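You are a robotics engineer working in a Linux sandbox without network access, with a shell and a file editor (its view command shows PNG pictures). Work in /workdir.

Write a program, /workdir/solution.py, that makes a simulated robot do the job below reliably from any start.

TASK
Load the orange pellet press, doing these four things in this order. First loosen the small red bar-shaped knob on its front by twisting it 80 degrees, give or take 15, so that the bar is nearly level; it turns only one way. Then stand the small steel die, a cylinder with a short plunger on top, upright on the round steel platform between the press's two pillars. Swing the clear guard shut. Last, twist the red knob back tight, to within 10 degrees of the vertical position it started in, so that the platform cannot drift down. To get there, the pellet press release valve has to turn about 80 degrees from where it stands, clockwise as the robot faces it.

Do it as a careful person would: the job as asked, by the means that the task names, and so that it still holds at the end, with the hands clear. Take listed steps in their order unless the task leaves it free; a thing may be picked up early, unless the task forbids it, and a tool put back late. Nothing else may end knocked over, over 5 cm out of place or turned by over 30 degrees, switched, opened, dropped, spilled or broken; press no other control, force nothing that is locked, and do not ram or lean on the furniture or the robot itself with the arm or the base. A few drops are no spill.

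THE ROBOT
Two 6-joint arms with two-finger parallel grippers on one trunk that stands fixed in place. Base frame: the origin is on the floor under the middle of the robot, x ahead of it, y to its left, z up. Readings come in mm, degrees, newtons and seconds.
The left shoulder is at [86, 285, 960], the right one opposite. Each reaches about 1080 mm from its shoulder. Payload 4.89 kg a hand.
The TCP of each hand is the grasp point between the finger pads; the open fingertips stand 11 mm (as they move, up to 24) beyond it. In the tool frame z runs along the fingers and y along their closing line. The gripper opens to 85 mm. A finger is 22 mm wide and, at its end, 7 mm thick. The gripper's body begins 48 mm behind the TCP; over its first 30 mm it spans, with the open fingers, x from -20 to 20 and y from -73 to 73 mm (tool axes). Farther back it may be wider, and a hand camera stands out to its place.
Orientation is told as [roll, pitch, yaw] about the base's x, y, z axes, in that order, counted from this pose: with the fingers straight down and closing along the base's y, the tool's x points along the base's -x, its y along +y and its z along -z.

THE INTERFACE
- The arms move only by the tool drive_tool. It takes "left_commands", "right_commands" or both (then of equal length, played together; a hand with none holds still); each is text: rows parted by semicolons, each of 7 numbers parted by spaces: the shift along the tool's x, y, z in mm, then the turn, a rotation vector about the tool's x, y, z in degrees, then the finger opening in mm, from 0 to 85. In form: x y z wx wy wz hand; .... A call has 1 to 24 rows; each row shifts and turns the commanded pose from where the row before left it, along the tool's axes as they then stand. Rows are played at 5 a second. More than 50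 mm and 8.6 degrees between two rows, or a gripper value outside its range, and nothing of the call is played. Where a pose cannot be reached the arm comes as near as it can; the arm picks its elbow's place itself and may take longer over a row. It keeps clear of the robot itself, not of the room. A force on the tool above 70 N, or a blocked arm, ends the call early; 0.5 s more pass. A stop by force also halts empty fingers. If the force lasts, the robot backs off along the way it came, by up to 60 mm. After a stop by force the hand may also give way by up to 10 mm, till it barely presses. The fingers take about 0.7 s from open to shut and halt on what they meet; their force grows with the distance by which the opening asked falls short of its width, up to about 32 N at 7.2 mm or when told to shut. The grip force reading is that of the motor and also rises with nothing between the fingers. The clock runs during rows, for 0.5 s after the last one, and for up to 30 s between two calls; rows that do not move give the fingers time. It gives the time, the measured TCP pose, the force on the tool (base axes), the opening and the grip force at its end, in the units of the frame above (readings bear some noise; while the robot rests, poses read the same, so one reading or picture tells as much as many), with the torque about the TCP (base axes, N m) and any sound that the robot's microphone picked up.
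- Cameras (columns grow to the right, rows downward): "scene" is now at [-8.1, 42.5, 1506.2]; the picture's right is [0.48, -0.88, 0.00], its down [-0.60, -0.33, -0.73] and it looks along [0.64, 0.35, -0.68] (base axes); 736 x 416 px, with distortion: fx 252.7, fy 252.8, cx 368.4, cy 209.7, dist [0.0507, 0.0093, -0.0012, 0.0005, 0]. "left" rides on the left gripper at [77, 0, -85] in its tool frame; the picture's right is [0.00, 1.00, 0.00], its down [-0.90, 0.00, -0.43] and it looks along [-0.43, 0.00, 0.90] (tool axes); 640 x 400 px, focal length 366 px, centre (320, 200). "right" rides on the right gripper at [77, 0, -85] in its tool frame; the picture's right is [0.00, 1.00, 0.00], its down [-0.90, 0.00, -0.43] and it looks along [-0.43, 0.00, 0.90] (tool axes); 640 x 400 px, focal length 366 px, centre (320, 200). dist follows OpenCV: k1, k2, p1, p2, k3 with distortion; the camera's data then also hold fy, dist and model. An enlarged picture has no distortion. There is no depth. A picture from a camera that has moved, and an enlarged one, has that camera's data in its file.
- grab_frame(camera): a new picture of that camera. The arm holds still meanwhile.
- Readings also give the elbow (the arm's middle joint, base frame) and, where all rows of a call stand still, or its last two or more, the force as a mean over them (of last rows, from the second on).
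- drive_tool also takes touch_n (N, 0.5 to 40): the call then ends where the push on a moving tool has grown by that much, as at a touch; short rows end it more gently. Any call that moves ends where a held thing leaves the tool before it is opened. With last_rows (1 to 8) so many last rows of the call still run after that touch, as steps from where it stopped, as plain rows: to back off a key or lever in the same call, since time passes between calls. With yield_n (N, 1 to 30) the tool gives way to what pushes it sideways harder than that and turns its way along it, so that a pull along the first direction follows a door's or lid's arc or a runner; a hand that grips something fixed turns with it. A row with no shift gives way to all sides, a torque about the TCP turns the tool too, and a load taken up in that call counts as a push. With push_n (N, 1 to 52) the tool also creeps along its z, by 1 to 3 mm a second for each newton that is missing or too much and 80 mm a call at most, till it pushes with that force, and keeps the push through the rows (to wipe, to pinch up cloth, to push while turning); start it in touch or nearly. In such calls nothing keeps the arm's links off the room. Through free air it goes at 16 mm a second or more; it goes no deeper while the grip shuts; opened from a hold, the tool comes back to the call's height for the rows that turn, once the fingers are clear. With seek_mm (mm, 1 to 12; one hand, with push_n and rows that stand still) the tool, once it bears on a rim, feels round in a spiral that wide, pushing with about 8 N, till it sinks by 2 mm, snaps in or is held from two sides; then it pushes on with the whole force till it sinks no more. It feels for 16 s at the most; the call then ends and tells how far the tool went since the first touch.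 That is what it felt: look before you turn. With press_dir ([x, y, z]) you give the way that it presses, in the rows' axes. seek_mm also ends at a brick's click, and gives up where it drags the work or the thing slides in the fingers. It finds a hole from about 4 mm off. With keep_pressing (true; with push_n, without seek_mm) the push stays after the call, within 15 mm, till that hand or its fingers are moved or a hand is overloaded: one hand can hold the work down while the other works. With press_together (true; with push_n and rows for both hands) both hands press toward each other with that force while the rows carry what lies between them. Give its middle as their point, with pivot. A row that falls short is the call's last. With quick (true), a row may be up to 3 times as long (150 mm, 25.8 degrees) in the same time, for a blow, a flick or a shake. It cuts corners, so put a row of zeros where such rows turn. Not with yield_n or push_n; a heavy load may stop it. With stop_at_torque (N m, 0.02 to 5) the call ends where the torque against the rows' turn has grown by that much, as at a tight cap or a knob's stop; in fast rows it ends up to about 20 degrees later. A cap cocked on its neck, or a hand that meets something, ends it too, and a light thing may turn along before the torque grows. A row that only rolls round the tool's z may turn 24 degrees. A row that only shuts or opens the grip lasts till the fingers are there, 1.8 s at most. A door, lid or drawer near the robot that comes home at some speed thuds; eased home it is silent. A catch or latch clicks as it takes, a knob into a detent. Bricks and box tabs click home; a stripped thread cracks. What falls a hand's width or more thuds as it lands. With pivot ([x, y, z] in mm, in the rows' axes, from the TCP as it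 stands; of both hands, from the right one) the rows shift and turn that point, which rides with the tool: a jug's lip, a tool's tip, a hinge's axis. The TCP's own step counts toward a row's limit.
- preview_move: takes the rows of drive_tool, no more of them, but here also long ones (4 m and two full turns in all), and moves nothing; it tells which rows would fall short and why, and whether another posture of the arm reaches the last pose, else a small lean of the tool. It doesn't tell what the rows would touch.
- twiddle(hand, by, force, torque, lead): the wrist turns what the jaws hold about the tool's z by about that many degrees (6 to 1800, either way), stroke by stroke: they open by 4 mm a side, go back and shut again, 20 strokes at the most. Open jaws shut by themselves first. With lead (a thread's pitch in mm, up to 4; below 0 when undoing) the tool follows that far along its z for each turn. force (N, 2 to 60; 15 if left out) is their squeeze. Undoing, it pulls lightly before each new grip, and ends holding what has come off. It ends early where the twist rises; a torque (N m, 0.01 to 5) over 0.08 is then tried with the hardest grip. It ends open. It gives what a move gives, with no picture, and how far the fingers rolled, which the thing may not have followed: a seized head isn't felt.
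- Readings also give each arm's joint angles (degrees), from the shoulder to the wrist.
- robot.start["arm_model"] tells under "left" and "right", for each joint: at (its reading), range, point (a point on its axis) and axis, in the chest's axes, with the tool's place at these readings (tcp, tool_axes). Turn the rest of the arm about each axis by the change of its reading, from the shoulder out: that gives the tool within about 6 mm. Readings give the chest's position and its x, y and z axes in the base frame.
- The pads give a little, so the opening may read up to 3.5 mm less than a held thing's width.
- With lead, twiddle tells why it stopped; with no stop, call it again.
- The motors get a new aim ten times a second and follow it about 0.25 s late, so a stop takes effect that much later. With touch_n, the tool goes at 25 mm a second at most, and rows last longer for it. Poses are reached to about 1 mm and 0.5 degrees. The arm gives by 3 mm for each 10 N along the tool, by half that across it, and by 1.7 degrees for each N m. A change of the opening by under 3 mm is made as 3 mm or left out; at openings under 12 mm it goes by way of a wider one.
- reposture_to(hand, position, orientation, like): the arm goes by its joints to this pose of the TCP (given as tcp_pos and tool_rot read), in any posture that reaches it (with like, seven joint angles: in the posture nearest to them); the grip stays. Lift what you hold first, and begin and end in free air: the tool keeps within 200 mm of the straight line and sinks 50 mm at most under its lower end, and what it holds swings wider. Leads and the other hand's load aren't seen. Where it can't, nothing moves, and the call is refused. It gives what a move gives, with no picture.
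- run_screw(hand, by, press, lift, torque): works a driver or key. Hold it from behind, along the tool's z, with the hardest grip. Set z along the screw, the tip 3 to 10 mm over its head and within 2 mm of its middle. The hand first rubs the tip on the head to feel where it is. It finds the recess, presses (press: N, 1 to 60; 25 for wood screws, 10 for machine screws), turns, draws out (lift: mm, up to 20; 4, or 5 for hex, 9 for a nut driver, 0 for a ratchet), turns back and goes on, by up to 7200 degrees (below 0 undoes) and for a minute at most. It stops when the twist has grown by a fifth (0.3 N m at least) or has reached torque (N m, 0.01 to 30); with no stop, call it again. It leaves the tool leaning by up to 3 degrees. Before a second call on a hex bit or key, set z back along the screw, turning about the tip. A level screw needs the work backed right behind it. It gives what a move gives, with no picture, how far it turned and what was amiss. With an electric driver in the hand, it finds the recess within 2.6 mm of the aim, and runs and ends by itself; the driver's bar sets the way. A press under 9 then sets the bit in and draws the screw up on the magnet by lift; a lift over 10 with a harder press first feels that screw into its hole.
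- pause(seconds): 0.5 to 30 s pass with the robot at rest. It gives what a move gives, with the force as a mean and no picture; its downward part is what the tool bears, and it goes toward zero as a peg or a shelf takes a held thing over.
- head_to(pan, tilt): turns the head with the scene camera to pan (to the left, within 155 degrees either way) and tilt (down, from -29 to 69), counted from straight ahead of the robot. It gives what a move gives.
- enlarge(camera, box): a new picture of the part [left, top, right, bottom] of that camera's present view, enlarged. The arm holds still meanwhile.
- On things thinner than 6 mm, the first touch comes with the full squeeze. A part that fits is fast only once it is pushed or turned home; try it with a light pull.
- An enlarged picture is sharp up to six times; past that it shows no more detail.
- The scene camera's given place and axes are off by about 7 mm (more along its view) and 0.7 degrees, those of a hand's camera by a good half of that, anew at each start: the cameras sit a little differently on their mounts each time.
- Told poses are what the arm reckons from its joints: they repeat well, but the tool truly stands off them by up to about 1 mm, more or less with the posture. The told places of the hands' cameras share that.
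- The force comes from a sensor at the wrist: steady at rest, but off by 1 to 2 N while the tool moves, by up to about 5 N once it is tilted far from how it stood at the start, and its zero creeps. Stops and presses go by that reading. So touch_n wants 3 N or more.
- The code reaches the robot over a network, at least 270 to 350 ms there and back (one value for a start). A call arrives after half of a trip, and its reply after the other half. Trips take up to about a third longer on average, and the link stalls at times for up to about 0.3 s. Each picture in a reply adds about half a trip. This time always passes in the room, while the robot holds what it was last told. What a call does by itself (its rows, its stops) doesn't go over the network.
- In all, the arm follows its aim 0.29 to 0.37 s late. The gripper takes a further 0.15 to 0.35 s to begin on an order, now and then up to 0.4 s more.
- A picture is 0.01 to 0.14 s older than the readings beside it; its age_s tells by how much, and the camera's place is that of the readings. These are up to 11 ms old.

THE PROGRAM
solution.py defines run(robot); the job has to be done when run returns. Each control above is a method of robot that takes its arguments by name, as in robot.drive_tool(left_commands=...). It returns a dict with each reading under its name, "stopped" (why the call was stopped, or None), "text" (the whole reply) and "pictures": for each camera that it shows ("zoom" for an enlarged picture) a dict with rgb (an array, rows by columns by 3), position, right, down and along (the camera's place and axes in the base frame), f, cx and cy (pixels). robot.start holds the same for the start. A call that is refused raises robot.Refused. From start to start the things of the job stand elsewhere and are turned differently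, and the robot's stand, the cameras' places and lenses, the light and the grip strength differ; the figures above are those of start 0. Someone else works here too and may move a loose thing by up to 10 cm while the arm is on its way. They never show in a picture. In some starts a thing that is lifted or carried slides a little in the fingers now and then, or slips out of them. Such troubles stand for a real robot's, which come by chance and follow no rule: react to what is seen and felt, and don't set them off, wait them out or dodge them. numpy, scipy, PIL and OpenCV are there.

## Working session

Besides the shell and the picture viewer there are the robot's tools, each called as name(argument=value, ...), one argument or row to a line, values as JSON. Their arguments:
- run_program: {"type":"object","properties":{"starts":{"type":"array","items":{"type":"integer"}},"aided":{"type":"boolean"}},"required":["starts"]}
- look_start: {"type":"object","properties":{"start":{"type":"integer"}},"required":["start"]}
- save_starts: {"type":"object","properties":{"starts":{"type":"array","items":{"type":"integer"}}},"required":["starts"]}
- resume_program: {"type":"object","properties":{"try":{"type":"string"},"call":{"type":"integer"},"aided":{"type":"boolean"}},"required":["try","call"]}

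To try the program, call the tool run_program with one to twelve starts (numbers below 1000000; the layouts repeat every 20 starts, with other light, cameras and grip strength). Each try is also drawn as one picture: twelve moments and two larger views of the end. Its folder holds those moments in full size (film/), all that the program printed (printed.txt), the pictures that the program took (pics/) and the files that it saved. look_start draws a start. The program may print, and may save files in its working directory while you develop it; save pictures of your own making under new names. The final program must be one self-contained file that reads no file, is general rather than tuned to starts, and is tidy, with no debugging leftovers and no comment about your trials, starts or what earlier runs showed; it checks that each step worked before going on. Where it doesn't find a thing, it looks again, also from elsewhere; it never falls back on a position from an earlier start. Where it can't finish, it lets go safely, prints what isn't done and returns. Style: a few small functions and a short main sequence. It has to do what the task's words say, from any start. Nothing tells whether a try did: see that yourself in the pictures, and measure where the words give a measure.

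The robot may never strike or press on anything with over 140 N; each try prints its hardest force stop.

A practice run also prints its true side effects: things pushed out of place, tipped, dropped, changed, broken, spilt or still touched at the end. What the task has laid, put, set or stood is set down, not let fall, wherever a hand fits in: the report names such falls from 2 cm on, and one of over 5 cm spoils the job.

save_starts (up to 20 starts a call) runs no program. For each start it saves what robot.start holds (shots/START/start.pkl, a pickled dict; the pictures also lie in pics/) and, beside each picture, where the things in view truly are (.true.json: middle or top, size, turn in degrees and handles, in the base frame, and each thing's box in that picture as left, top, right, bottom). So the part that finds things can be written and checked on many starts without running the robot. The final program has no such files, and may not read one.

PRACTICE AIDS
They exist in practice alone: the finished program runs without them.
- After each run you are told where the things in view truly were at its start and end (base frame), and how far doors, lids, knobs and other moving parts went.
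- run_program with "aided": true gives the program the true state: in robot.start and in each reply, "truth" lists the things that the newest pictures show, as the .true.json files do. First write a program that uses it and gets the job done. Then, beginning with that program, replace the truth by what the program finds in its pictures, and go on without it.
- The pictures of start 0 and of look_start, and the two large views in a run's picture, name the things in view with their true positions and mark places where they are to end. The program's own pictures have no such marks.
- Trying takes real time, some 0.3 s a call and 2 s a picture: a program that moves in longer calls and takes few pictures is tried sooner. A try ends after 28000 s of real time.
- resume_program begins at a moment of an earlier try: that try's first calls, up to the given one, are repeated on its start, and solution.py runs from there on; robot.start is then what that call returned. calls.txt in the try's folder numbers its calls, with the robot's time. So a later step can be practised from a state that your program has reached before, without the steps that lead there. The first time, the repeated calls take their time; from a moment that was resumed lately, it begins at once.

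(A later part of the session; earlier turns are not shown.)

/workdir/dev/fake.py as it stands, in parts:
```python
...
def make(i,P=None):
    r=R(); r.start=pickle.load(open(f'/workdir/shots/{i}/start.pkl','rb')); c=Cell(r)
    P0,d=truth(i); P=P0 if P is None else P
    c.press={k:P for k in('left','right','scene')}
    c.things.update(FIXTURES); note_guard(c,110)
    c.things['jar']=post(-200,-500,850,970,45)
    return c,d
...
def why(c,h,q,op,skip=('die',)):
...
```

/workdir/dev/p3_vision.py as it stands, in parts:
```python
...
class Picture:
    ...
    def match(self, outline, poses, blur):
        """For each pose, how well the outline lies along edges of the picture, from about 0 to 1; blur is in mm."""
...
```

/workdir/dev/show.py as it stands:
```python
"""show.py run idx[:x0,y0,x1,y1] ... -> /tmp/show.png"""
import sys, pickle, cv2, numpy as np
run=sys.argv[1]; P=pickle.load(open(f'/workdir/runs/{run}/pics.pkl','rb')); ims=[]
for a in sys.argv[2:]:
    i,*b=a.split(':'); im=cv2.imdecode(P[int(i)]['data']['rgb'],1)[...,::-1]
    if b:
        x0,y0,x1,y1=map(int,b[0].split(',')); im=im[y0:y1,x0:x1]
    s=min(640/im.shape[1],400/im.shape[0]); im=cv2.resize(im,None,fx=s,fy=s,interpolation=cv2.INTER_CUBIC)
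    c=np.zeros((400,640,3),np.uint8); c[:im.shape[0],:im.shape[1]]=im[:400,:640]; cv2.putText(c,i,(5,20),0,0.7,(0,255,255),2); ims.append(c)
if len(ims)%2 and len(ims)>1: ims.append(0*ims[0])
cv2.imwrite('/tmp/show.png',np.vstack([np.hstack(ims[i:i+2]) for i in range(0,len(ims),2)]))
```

run_program(
  starts=[241,225,210,211,212,213],
)

```text
start 241: the program ran to its end; ended at 277 s after 139 calls; force stops 0; side effects: none; picture: runs/018_start241/film.png
truly, at the start (base frame, mm): pellet press release valve middle [325.0, 664.0, 910.0], turned to 0.0 degrees (shut 0.0, open 90.0); filled pellet die middle [671.0, 428.0, 872.0], turned 45.0 degrees; pellet press ram top [389.0, 813.0, 998.0], turned -45.0 degrees; pellet press guard middle [154.0, 794.0, 1040.0], turned to 110.0 degrees (shut 0.0, open 110.0); pellet press pump lever middle [449.0, 632.0, 1178.0], turned to -0.0 degrees (shut 0.0, open 32.0); milling jar middle [601.0, 318.0, 910.0], turned -45.0 degrees
truly, at the end (base frame, mm): pellet press release valve middle [325.0, 664.0, 910.0], turned to 1.4 degrees (shut 0.0, open 90.0); filled pellet die middle [388.0, 814.0, 1020.0], turned 91.0 degrees; pellet press ram top [389.0, 813.0, 998.0], turned -45.0 degrees; pellet press guard middle [339.0, 760.0, 1040.0], turned to 0.0 degrees (shut 0.0, open 110.0); pellet press pump lever middle [449.0, 632.0, 1178.0], turned to -0.0 degrees (shut 0.0, open 32.0); milling jar middle [601.0, 318.0, 910.0], turned -45.0 degrees
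truly, parts that move: pellet press release valve turns from 0 (shut) to 90 (open) degrees: 0 at the start, 0 to 79.1 on the way, 1.4 at the end; pellet press guard turns from 0 (shut) to 110 (open) degrees: 110 at the start, 0 to 110 on the way, 0 at the end; pellet press pump lever turns from 0 (shut) to 32 (open) degrees: -0 at the start, -0 to -0 on the way, -0 at the end; pellet press ram slides from 0 (shut) to 16 (open) mm: -0 at the start, -0 to -0 on the way, -0 at the end; pellet press gauge needle turns from 0 (shut) to 245 (open) degrees: -0 at the start, -0 to -0 on the way, -0 at the end; powder bench first top drawer slides from 0 (shut) to 370 (open) mm: 0 at the start, 0 to 0 on the way, 0 at the end; die plunger slides from 0 (shut) to 4 (open) mm: 0 at the start, 0 to 0.1 on the way, 0.1 at the end; powder bench first upper drawer slides from 0 (shut) to 370 (open) mm: 0 at the start, 0 to 0 on the way, 0 at the end
The press is loaded.

start 225: the program ran to its end; ended at 278 s after 149 calls; force stops 0; side effects: none; picture: runs/018_start225/film.png
truly, at the start (base frame, mm): pellet press release valve middle [799.0, 140.0, 910.0], turned to 0.0 degrees (shut 0.0, open 90.0); filled pellet die middle [1051.0, -72.0, 872.0], turned 35.0 degrees; pellet press ram top [950.0, 200.0, 998.0], turned -90.0 degrees; pellet press guard middle [770.0, 353.0, 1040.0], turned to 110.0 degrees (shut 0.0, open 110.0)
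truly, at the end (base frame, mm): pellet press release valve middle [799.0, 140.0, 910.0], turned to 1.6 degrees (shut 0.0, open 90.0); filled pellet die middle [948.0, 201.0, 1020.0], turned 12.0 degrees; pellet press ram top [950.0, 200.0, 998.0], turned -90.0 degrees; pellet press guard middle [878.0, 198.0, 1040.0], turned to 0.0 degrees (shut 0.0, open 110.0)
truly, parts that move: pellet press release valve turns from 0 (shut) to 90 (open) degrees: 0 at the start, 0 to 78.9 on the way, 1.6 at the end; pellet press guard turns from 0 (shut) to 110 (open) degrees: 110 at the start, 0 to 110 on the way, 0 at the end; pellet press pump lever turns from 0 (shut) to 32 (open) degrees: -0 at the start, -0 to -0 on the way, -0 at the end; pellet press gauge needle turns from 0 (shut) to 245 (open) degrees: -0 at the start, -0 to -0 on the way, -0 at the end; pellet press ram slides from 0 (shut) to 16 (open) mm: -0 at the start, -0 to -0 on the way, -0 at the end; powder bench first top drawer slides from 0 (shut) to 370 (open) mm: 0 at the start, 0 to 0 on the way, 0 at the end; die plunger slides from 0 (shut) to 4 (open) mm: 0 at the start, 0 to 0.1 on the way, 0.1 at the end; powder bench first upper drawer slides from 0 (shut) to 370 (open) mm: 0 at the start, 0 to 0 on the way, 0 at the end
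Looking for the die again: the left hand was stopped: stopped in row 6 (left hand): the held thing left the tool; the commanded pose is now the measured one
The press is loaded.

start 210: the program ran to its end; ended at 215 s after 123 calls; force stops 0; side effects: die tipped; picture: runs/018_start210/film.png
truly, at the start (base frame, mm): pellet press release valve middle [749.0, 140.0, 910.0], turned to 0.0 degrees (shut 0.0, open 90.0); filled pellet die middle [963.0, -233.0, 872.0], turned -123.0 degrees; pellet press ram top [900.0, 200.0, 998.0], turned -90.0 degrees; pellet press guard middle [720.0, 353.0, 1040.0], turned to 110.0 degrees (shut 0.0, open 110.0)
truly, at the end (base frame, mm): pellet press release valve middle [749.0, 140.0, 910.0], turned to 78.3 degrees (shut 0.0, open 90.0); filled pellet die middle [690.0, 99.0, 878.0], turned 117.0 degrees; pellet press ram top [900.0, 200.0, 998.0], turned -90.0 degrees; pellet press guard middle [720.0, 353.0, 1040.0], turned to 110.0 degrees (shut 0.0, open 110.0)
truly, parts that move: pellet press release valve turns from 0 (shut) to 90 (open) degrees: 0 at the start, 0 to 78.8 on the way, 78.3 at the end; pellet press guard turns from 0 (shut) to 110 (open) degrees: 110 at the start, 110 to 110 on the way, 110 at the end; pellet press pump lever turns from 0 (shut) to 32 (open) degrees: -0 at the start, -0 to -0 on the way, -0 at the end; pellet press gauge needle turns from 0 (shut) to 245 (open) degrees: -0 at the start, -0 to -0 on the way, -0 at the end; pellet press ram slides from 0 (shut) to 16 (open) mm: -0 at the start, -0 to -0 on the way, -0 at the end; powder bench first top drawer slides from 0 (shut) to 370 (open) mm: 0 at the start, 0 to 0 on the way, 0 at the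 end; powder bench first upper drawer slides from 0 (shut) to 370 (open) mm: 0 at the start, 0 to 0 on the way, 0 at the end; die plunger slides from 0 (shut) to 4 (open) mm: 0 at the start, 0 to 1.4 on the way, 1.4 at the end
Looking for the die again: the right hand was stopped: stopped in row 19 (right hand): the held thing left the tool; the commanded pose is now the measured one
Looking for the die again: the right hand was stopped: stopped in row 4 (right hand): the held thing left the tool; the commanded pose is now the measured one
Stopped: the die was not found. Not done: stand the die on the platform, shut the guard, tighten the valve, clear the hands.

start 211: the program ran to its end; ended at 275 s after 137 calls; force stops 0; side effects: none; picture: runs/018_start211/film.png
truly, at the start (base frame, mm): pellet press release valve middle [749.0, 140.0, 910.0], turned to 0.0 degrees (shut 0.0, open 90.0); filled pellet die middle [925.0, -141.0, 872.0], turned 155.0 degrees; pellet press ram top [900.0, 200.0, 998.0], turned -90.0 degrees; pellet press guard middle [720.0, 353.0, 1040.0], turned to 110.0 degrees (shut 0.0, open 110.0); pellet press pump lever middle [814.0, 30.0, 1178.0], turned to -0.0 degrees (shut 0.0, open 32.0)
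truly, at the end (base frame, mm): pellet press release valve middle [749.0, 140.0, 910.0], turned to 1.1 degrees (shut 0.0, open 90.0); filled pellet die middle [899.0, 202.0, 1020.0], turned -167.0 degrees; pellet press ram top [900.0, 200.0, 998.0], turned -90.0 degrees; pellet press guard middle [828.0, 198.0, 1040.0], turned to 0.0 degrees (shut 0.0, open 110.0)
truly, parts that move: pellet press release valve turns from 0 (shut) to 90 (open) degrees: 0 at the start, 0 to 79.1 on the way, 1.1 at the end; pellet press guard turns from 0 (shut) to 110 (open) degrees: 110 at the start, 0 to 110 on the way, 0 at the end; pellet press pump lever turns from 0 (shut) to 32 (open) degrees: -0 at the start, -0 to -0 on the way, -0 at the end; pellet press gauge needle turns from 0 (shut) to 245 (open) degrees: -0 at the start, -0 to -0 on the way, -0 at the end; pellet press ram slides from 0 (shut) to 16 (open) mm: -0 at the start, -0 to -0 on the way, -0 at the end; powder bench first top drawer slides from 0 (shut) to 370 (open) mm: 0 at the start, 0 to 0 on the way, 0 at the end; die plunger slides from 0 (shut) to 4 (open) mm: 0 at the start, 0 to 0.1 on the way, 0.1 at the end; powder bench first upper drawer slides from 0 (shut) to 370 (open) mm: 0 at the start, 0 to 0 on the way, 0 at the end
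The press is loaded.

start 212: the program ran to its end; ended at 196 s after 100 calls; force stops 0; side effects: none; picture: runs/018_start212/film.png
truly, at the start (base frame, mm): pellet press release valve middle [599.0, 240.0, 910.0], turned to 0.0 degrees (shut 0.0, open 90.0); filled pellet die middle [680.0, -106.0, 872.0], turned -118.0 degrees; pellet press ram top [750.0, 300.0, 998.0], turned -90.0 degrees; pellet press guard middle [570.0, 453.0, 1040.0], turned to 110.0 degrees (shut 0.0, open 110.0); pellet press pump lever middle [664.0, 130.0, 1178.0], turned to -0.0 degrees (shut 0.0, open 32.0); milling jar middle [550.0, -200.0, 910.0], turned -90.0 degrees; pellet press gauge needle middle [592.0, 364.0, 909.0], turned to -0.0 degrees (shut 0.0, open 245.0); die plunger middle [680.0, -106.0, 907.0], slid to 0.0 (shut 0.0, open 4.0)
truly, at the end (base frame, mm): pellet press release valve middle [599.0, 240.0, 910.0], turned to 79.2 degrees (shut 0.0, open 90.0); filled pellet die middle [749.0, 300.0, 1020.0], turned -101.0 degrees; pellet press ram top [750.0, 300.0, 998.0], turned -90.0 degrees; pellet press guard middle [678.0, 298.0, 1040.0], turned to 0.0 degrees (shut 0.0, open 110.0); pellet press pump lever middle [664.0, 130.0, 1178.0], turned to -0.0 degrees (shut 0.0, open 32.0); die plunger middle [749.0, 300.0, 1055.0], slid to 0.1 (shut 0.0, open 4.0); pellet press gauge needle middle [592.0, 364.0, 910.0], turned to -0.0 degrees (shut 0.0, open 245.0); pellet press ram middle [750.0, 300.0, 985.0], slid to -0.0 (shut 0.0, open 16.0)
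truly, parts that move: pellet press release valve turns from 0 (shut) to 90 (open) degrees: 0 at the start, 0 to 79.2 on the way, 79.2 at the end; pellet press guard turns from 0 (shut) to 110 (open) degrees: 110 at the start, 0 to 110 on the way, 0 at the end; pellet press pump lever turns from 0 (shut) to 32 (open) degrees: -0 at the start, -0 to -0 on the way, -0 at the end; pellet press gauge needle turns from 0 (shut) to 245 (open) degrees: -0 at the start, -0 to -0 on the way, -0 at the end; die plunger slides from 0 (shut) to 4 (open) mm: 0 at the start, 0 to 0.1 on the way, 0.1 at the end; pellet press ram slides from 0 (shut) to 16 (open) mm: -0 at the start, -0 to -0 on the way, -0 at the end; powder bench first top drawer slides from 0 (shut) to 370 (open) mm: 0 at the start, 0 to 0 on the way, 0 at the end; powder bench first upper drawer slides from 0 (shut) to 370 (open) mm: 0 at the start, 0 to 0 on the way, 0 at the end
Stopped: the left arm did not get where it should: it took another posture. Not done: shut the guard, tighten the valve, clear the hands.

start 213: the program ran to its end; ended at 301 s after 155 calls; force stops 0; side effects: none; picture: runs/018_start213/film.png
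truly, at the start (base frame, mm): pellet press release valve middle [749.0, 90.0, 910.0], turned to 0.0 degrees (shut 0.0, open 90.0); filled pellet die middle [956.0, -127.0, 872.0], turned 145.0 degrees; pellet press ram top [900.0, 150.0, 998.0], turned -90.0 degrees; pellet press guard middle [720.0, 303.0, 1040.0], turned to 110.0 degrees (shut 0.0, open 110.0); pellet press gauge needle middle [742.0, 214.0, 909.0], turned to -0.0 degrees (shut 0.0, open 245.0); pellet press pump lever middle [814.0, -20.0, 1178.0], turned to -0.0 degrees (shut 0.0, open 32.0)
truly, at the end (base frame, mm): pellet press release valve middle [749.0, 90.0, 910.0], turned to 1.1 degrees (shut 0.0, open 90.0); filled pellet die middle [899.0, 150.0, 1020.0], turned 158.0 degrees; pellet press ram top [900.0, 150.0, 998.0], turned -90.0 degrees; pellet press guard middle [828.0, 148.0, 1040.0], turned to 0.0 degrees (shut 0.0, open 110.0)
truly, parts that move: pellet press release valve turns from 0 (shut) to 90 (open) degrees: 0 at the start, 0 to 79.1 on the way, 1.1 at the end; pellet press guard turns from 0 (shut) to 110 (open) degrees: 110 at the start, 0 to 110 on the way, 0 at the end; pellet press gauge needle turns from 0 (shut) to 245 (open) degrees: -0 at the start, -0 to -0 on the way, -0 at the end; pellet press pump lever turns from 0 (shut) to 32 (open) degrees: -0 at the start, -0 to -0 on the way, -0 at the end; pellet press ram slides from 0 (shut) to 16 (open) mm: -0 at the start, -0 to -0 on the way, -0 at the end; powder bench first top drawer slides from 0 (shut) to 370 (open) mm: 0 at the start, 0 to 0 on the way, 0 at the end; die plunger slides from 0 (shut) to 4 (open) mm: 0 at the start, 0 to 0.1 on the way, 0.1 at the end; powder bench first upper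 drawer slides from 0 (shut) to 370 (open) mm: 0 at the start, 0 to 0 on the way, 0 at the end
The press is loaded.
```

```bash
cd /workdir/dev; sed -n '/plan_carry/,$p' ../runs/018_start210/log.txt | grep -v -E ' rep |route|choose' | cut -c1-170 | head -48; echo; tail -22 ../runs/018_start212/log.txt | cut -c1-220; grep -h fit_press ../runs/018*/log.txt | grep -v scene | cut -c1-120
```

```text
  > plan_carry (array([  61. , -434.1,  850. ]), 'right', 1, 52, -48, array([ -88, -100,  970]), 41) cpu 2.9
79.9 pic#8 right 
85.7 pic#9 right 
90.9 pic#10 right 
  > fit_press (True, 'right', [901.74, 198.14, -0.24], array([1.6, 2.7, 4.3])) cpu 0.3 score last 0.68 top 0.79
93.8 r x3  [-384.5  -70.  1187.8] F [0.9 0.1 0.4] T [-0.02, 0.18, 0.05] w 80.4 0.0  
109.1 pic#11 right 
  > locate_die [  64.5 -432.3  847.3] cpu 0.2 score last 0.80 top 0.80
111.2 r x2  [  37.2 -401.9  936.9] F [-0.2  1.2  1. ] T [-0.12, 0.05, -0.04] w 80.4 0.0  
114.4 r x11 {'touch_n': 6} [  60.7 -428.5  894.4] F [-0.3  1.2  0.6] T [-0.17, 0.01, -0.04] w 80.4 0.0  
114.4 pic#12 right 
  > locate_die [  64.3 -431.7  847.4] cpu 0.1 score last 0.74 top 0.75
117.1 r x3  [  60.7 -428.4  894.5] F [1.2 2.4 0.6] T [-0.31, -0.03, 0.0] w 54.0 26.3  
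122.1 r x24  [ -26.6 -311.3  968.6] F [0.3 0.9 0.2] T [-0.14, 0.08, -0.09] w 0.0 21.5 stopped in row 19 (right hand): the held thing left the tool; the commanded 
124.7 r x3  [ -26.6 -311.2  968.7] F [0.6 1.1 0.4] T [-0.17, 0.13, -0.12] w 80.0 0.0  
126.7 r x5  [ -76.8 -295.1 1035.7] F [0.2 1.  0.3] T [-0.15, 0.1, -0.11] w 80.0 0.0  
126.7 pic#13 right 
  > locate_die [  29.  -347.5  847.9] cpu 0.2 score last 0.71 top 0.71
  > plan_carry (array([  28.5, -347.3,  850. ]), 'right', 1, 52, -30, array([ -88, -100,  970]), 35) cpu 2.4
133.6 pic#14 right 
  > locate_die [  28.9 -347.5  847.5] cpu 0.2 score last 0.78 top 0.78
135.7 r x2  [  -6.4 -327.5  937.5] F [-0.   1.1 -0.1] T [-0.19, 0.02, -0.08] w 80.0 0.0  
139.1 r x12 {'touch_n': 6} [  23.9 -344.8  894.4] F [0.1 1.5 0.5] T [-0.19, 0.1, -0.11] w 80.0 0.0  
139.1 pic#15 right 
  > locate_die [  28.5 -347.   847.4] cpu 0.1 score last 0.70 top 0.70
142.2 r x3  [  23.7 -344.4  894.2] F [-2.4 -0.6  1.1] T [0.01, 0.03, 0.0] w 56.0 26.1  
148.0 r x24  [-226.4 -201.  1028.8] F [-0.6  1.1 -9. ] T [-0.12, -0.02, -0.04] w 56.0 26.5  
149.8 r x13  [-195.1 -163.4 1038.2] F [0.1 0.9 0.7] T [-0.1, 0.1, -0.06] w 1.2 1.1 stopped in row 4 (right hand): the held thing left the tool; the commanded  ['heard: th
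152.2 r x3  [-195.2 -163.4 1038.1] F [-0.3  0.6  0.7] T [-0.08, 0.05, -0.02] w 80.0 0.0  
154.2 r x5  [-237.  -132.3 1104.8] F [0.3 1.  0.2] T [-0.15, 0.07, -0.09] w 80.0 0.0  
154.2 pic#16 right 
  > locate_die None cpu 0.2 score last 0.30 top 0.33
167.4 pic#17 scene 
  > locate_die None cpu 0.7 score last 0.28 top 0.28
170.2 pic#18 scene 
  > locate_die None cpu 0.6 score last 0.20 top 0.23
173.1 pic#19 scene 
  > locate_die None cpu 0.4 score last 0.25 top 0.26
178.2 pic#20 right 
  > locate_die None cpu 0.6 score last 0.22 top 0.24
183.4 pic#21 right 
  > locate_die None cpu 0.4 score last 0.22 top 0.23
199.6 l x3  [-372.4 -100.5 1055.8] F [-0.1 -2.   2.5] T [0.17, 0.25, 0.31] w 85.2 0.1  
199.6 pic#22 left 
  > locate_die None cpu 0.3 score last 0.29 top 0.30
204.5 pic#23 left 
  > locate_die None cpu 0.7 score last 0.29 top 0.30
210.1 pic#24 left 

  > choose (0.89, 'left', 1, [0.41, -0.65, -0.64], array([-52. ,  -2.9,  98.3,  73.7,  43.8,  61.2])) cpu 0.1
159.5 l x3  [-361.3  -21.2 1184.2] F [ 1.1  0.3 -0.1] T [0.02, 0.07, 0.0] w 0.0 32.6  
  > route (46, 0.05) cpu 0.0
161.2 l rep [  8.2 -23.1 111.8  -7.7 -91.6  19. ] err 0.6 
162.9 l rep [ -3.9 -19.2 109.    8.1 -64.4  27.1] err 0.5 
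164.6 l rep [-16.1 -15.1 106.5  24.8 -36.8  35.7] err 0.3 
166.2 l rep [-28.1 -11.2 104.2  42.6 -10.1  45.2] err 1.4 
167.9 l rep [-40.   -6.9 101.   57.6  16.7  52.9] err 0.2 
169.6 l rep [-52.1  -2.8  98.3  73.4  43.7  60.8] err 0.4 
175.3 l x24  [-230.6   33.3 1094.9] F [1.2 2.  0.2] T [-0.19, 0.14, -0.24] w 0.0 32.1  
178.8 l x13  [-109.4  -53.3 1094.5] F [ 0.7  1.4 -0.1] T [-0.13, 0.07, -0.16] w 0.0 32.4  ['heard: click']
181.8 l x15 {'touch_n': 10} [-101.8  -52.7 1094.7] F [-0.2  1.1 -0.4] T [-0.11, 0.12, -0.14] w 0.0 32.0 stopped in row 10 (left hand): the force on the tool changed by as much as  
183.6 l x4  [-167.2  -47.1 1118.2] F [1.8 0.7 0. ] T [-0.04, 0.2, -0.09] w 0.0 31.7  
  > choose (0.2, 'left', 1, [0.95, -0.0, -0.32], array([-28.1, -65.6, 150.9, 154.5,  63.4, 170.4])) cpu 0.0
  > route (28, 0.05) cpu 0.0
185.1 l rep [ -9.8 -28.3 135.  162.8  74.9 171.5] err 0.1 
186.6 l rep [-19.1 -47.1 143.  158.5  69.  170.8] err 0.2 
191.5 l rep [-27.5 -45.7 121.3 -35.1 -64.2  -9.5] err 189.6 
  > route (16, 0.0) cpu 0.0
192.9 l rep [-22.1 -38.6 112.2 -34.1 -72.2  -6.7] err 0.7 
194.2 l rep [-15.9 -31.9 103.8 -31.7 -81.3  -3.1] err 0.1 
195.5 l rep [-10.2 -25.   95.  -30.1 -89.5   0.1] err 0.5 
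  > fit_press (True, 'left', [901.9, 199.55, 0.02], array([ 1.3, -4.5,  3.3])) cpu 0.3 score last 0.68 top 0.77
  > fit_press (True, 'right', [901.74, 198.14, -0.24], array([1.6, 2.7, 4.3])) cpu 0.3 score last 0.68 top 0.79
  > fit_press (True, 'left', [900.1, 200.48, 0.11], array([ 2. ,  1.2, 13.5])) cpu 0.3 score last 0.75 top 0.79
  > fit_press (True, 'right', [900.08, 200.71, -0.04], array([-4.2,  0.8, -4.4])) cpu 0.4 score last 0.68 top 0.75
  > fit_press (True, 'left', [752.01, 299.94, -0.03], array([ 3.9, -1.3, -3.1])) cpu 0.3 score last 0.67 top 0.79
  > fit_press (True, 'left', [899.4, 150.22, -0.12], array([-1. ,  7.5, -1.1])) cpu 0.3 score last 0.71 top 0.78
  > fit_press (True, 'right', [901.8, 149.28, -0.16], array([-0.5,  0.6,  5.6])) cpu 0.3 score last 0.69 top 0.78
  > fit_press (True, 'left', [949.88, 201.21, 0.03], array([-0.8,  1.3, -5.1])) cpu 0.3 score last 0.69 top 0.77
  > fit_press (True, 'right', [951.36, 199.64, 0.06], array([-4.7,  2. ,  3. ])) cpu 0.3 score last 0.70 top 0.77
  > fit_press (True, 'left', [388.63, 813.88, 45.12], array([ 3.7, -0.2,  2.8])) cpu 0.3 score last 0.71 top 0.76
```

```bash
cd /workdir/dev; python show.py 018_start210 16 17 18 22; grep -n '' ../runs/018_start210/calls.txt | sed -n '78,92p' | cut -c1-120; cat > /tmp/t.py <<'E'
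import sys,glob,re; sys.path.insert(0,'/workdir/dev')
from fake import *
c,d=make(12); c.things={}
for q in ([-28.1,-65.6,150.9,154.5,63.4,170.4],[-19.1,-47.1,143.,158.5,69.,170.8]): print(why(c,'left',np.array(q),0))
Q=[]
for f in glob.glob('/workdir/runs/01*/log.txt'):
    for l in open(f):
        m=re.match(r'[\d.]+ (\w) rep \[(.*?)\] err ([\d.]+)',l)
        if m: Q.append([*map(float,m[2].split()),float(m[3])])
Q=np.array(Q); print(len(Q),Q.min(0),Q.max(0)); print(Q[Q[:,6]>4]); print(Q[Q[:,2]>138]); 
E
python /tmp/t.py
```

```text
78:78 139.4 s grab_frame
79:79 142.2 s drive_tool
80:80 148.0 s drive_tool
81:81 149.8 s drive_tool
82:82 152.2 s drive_tool
83:83 154.2 s drive_tool
84:84 154.5 s grab_frame
85:85 156.7 s reposture_to
86:86 158.6 s reposture_to
87:87 160.4 s reposture_to
88:88 162.3 s reposture_to
89:89 164.2 s reposture_to
90:90 166.0 s reposture_to
91:91 167.4 s head_to
92:92 167.7 s enlarge
selfup/:54 trunk/up9:55 selffore/:114
trunk/up9:98 selfup/:103 selffore/:110
1152 [-166.   -67.9   17.2  -62.7 -159.6 -172.3    0. ] [ 59.8  66.2 153.6 212.3 131.8 171.5 189.6]
[[-27.5 -45.7 121.3 -35.1 -64.2  -9.5 189.6]]
[[  32.7  -15.9  139.5  191.6  121.3 -168.3    0.4]
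 [  29.4  -19.1  140.4  187.8  118.6 -147.1    0.2]
 [  26.4  -22.1  141.4  184.3  116.5 -125.8    0.4]
 [  23.1  -25.5  142.1  179.6  114.  -104.3    0.5]
 [  24.7  -18.8  139.9  156.9   75.6  -85.6    0.6]
 [-102.3  -29.4  139.7  -44.9  -57.   -49.8    0.6]
 [ -70.7  -43.   153.6  140.4   40.4   76.     0.4]
 [ -61.6  -36.9  147.2   91.6   24.5   58.1    0.3]
 [ -52.6  -31.2  140.8   43.4    9.    40.8    1. ]
 [ -52.5  -33.4  141.8   21.8  -42.6   20.7    0.5]
 [ -51.8  -36.1  142.8    0.7  -95.     1.6    0.3]
 [-111.4  -57.3  138.4   97.5   52.2  115.1    0.6]
 [ -63.7  -38.9  140.2   -0.6 -159.6  -23.9    0.9]
 [ -48.2  -24.1  139.7    6.  -158.4  -34.5    0.5]
 [ -32.6   -9.9  139.4   12.4 -156.5  -45.8    0.3]
 [ -17.1    4.4  138.9   18.4 -154.9  -56.7    0.3]
 [  32.6  -15.8  139.5  192.   121.  -168.4    0.1]
 [  29.4  -19.1  140.3  187.7  118.5 -146.9    0.3]
 [  26.4  -21.9  141.4  184.6  116.5 -125.7    0.5]
 [  23.1  -25.4  142.2  179.8  113.8 -104.3    0.3]
 [  24.   -19.   138.9  154.7   75.3  -85.8    0.1]
 [ -19.1  -47.1  143.   158.5   69.   170.8    0.2]
 [-101.9  -28.6  139.3  -44.9  -57.2  -49.9    1. ]
 [ -98.2  -28.1  138.4  -42.9  -59.1  -45.8    0.5]
 [ -34.3  -16.4  146.    64.5   33.5  114.1    0.2]]
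```

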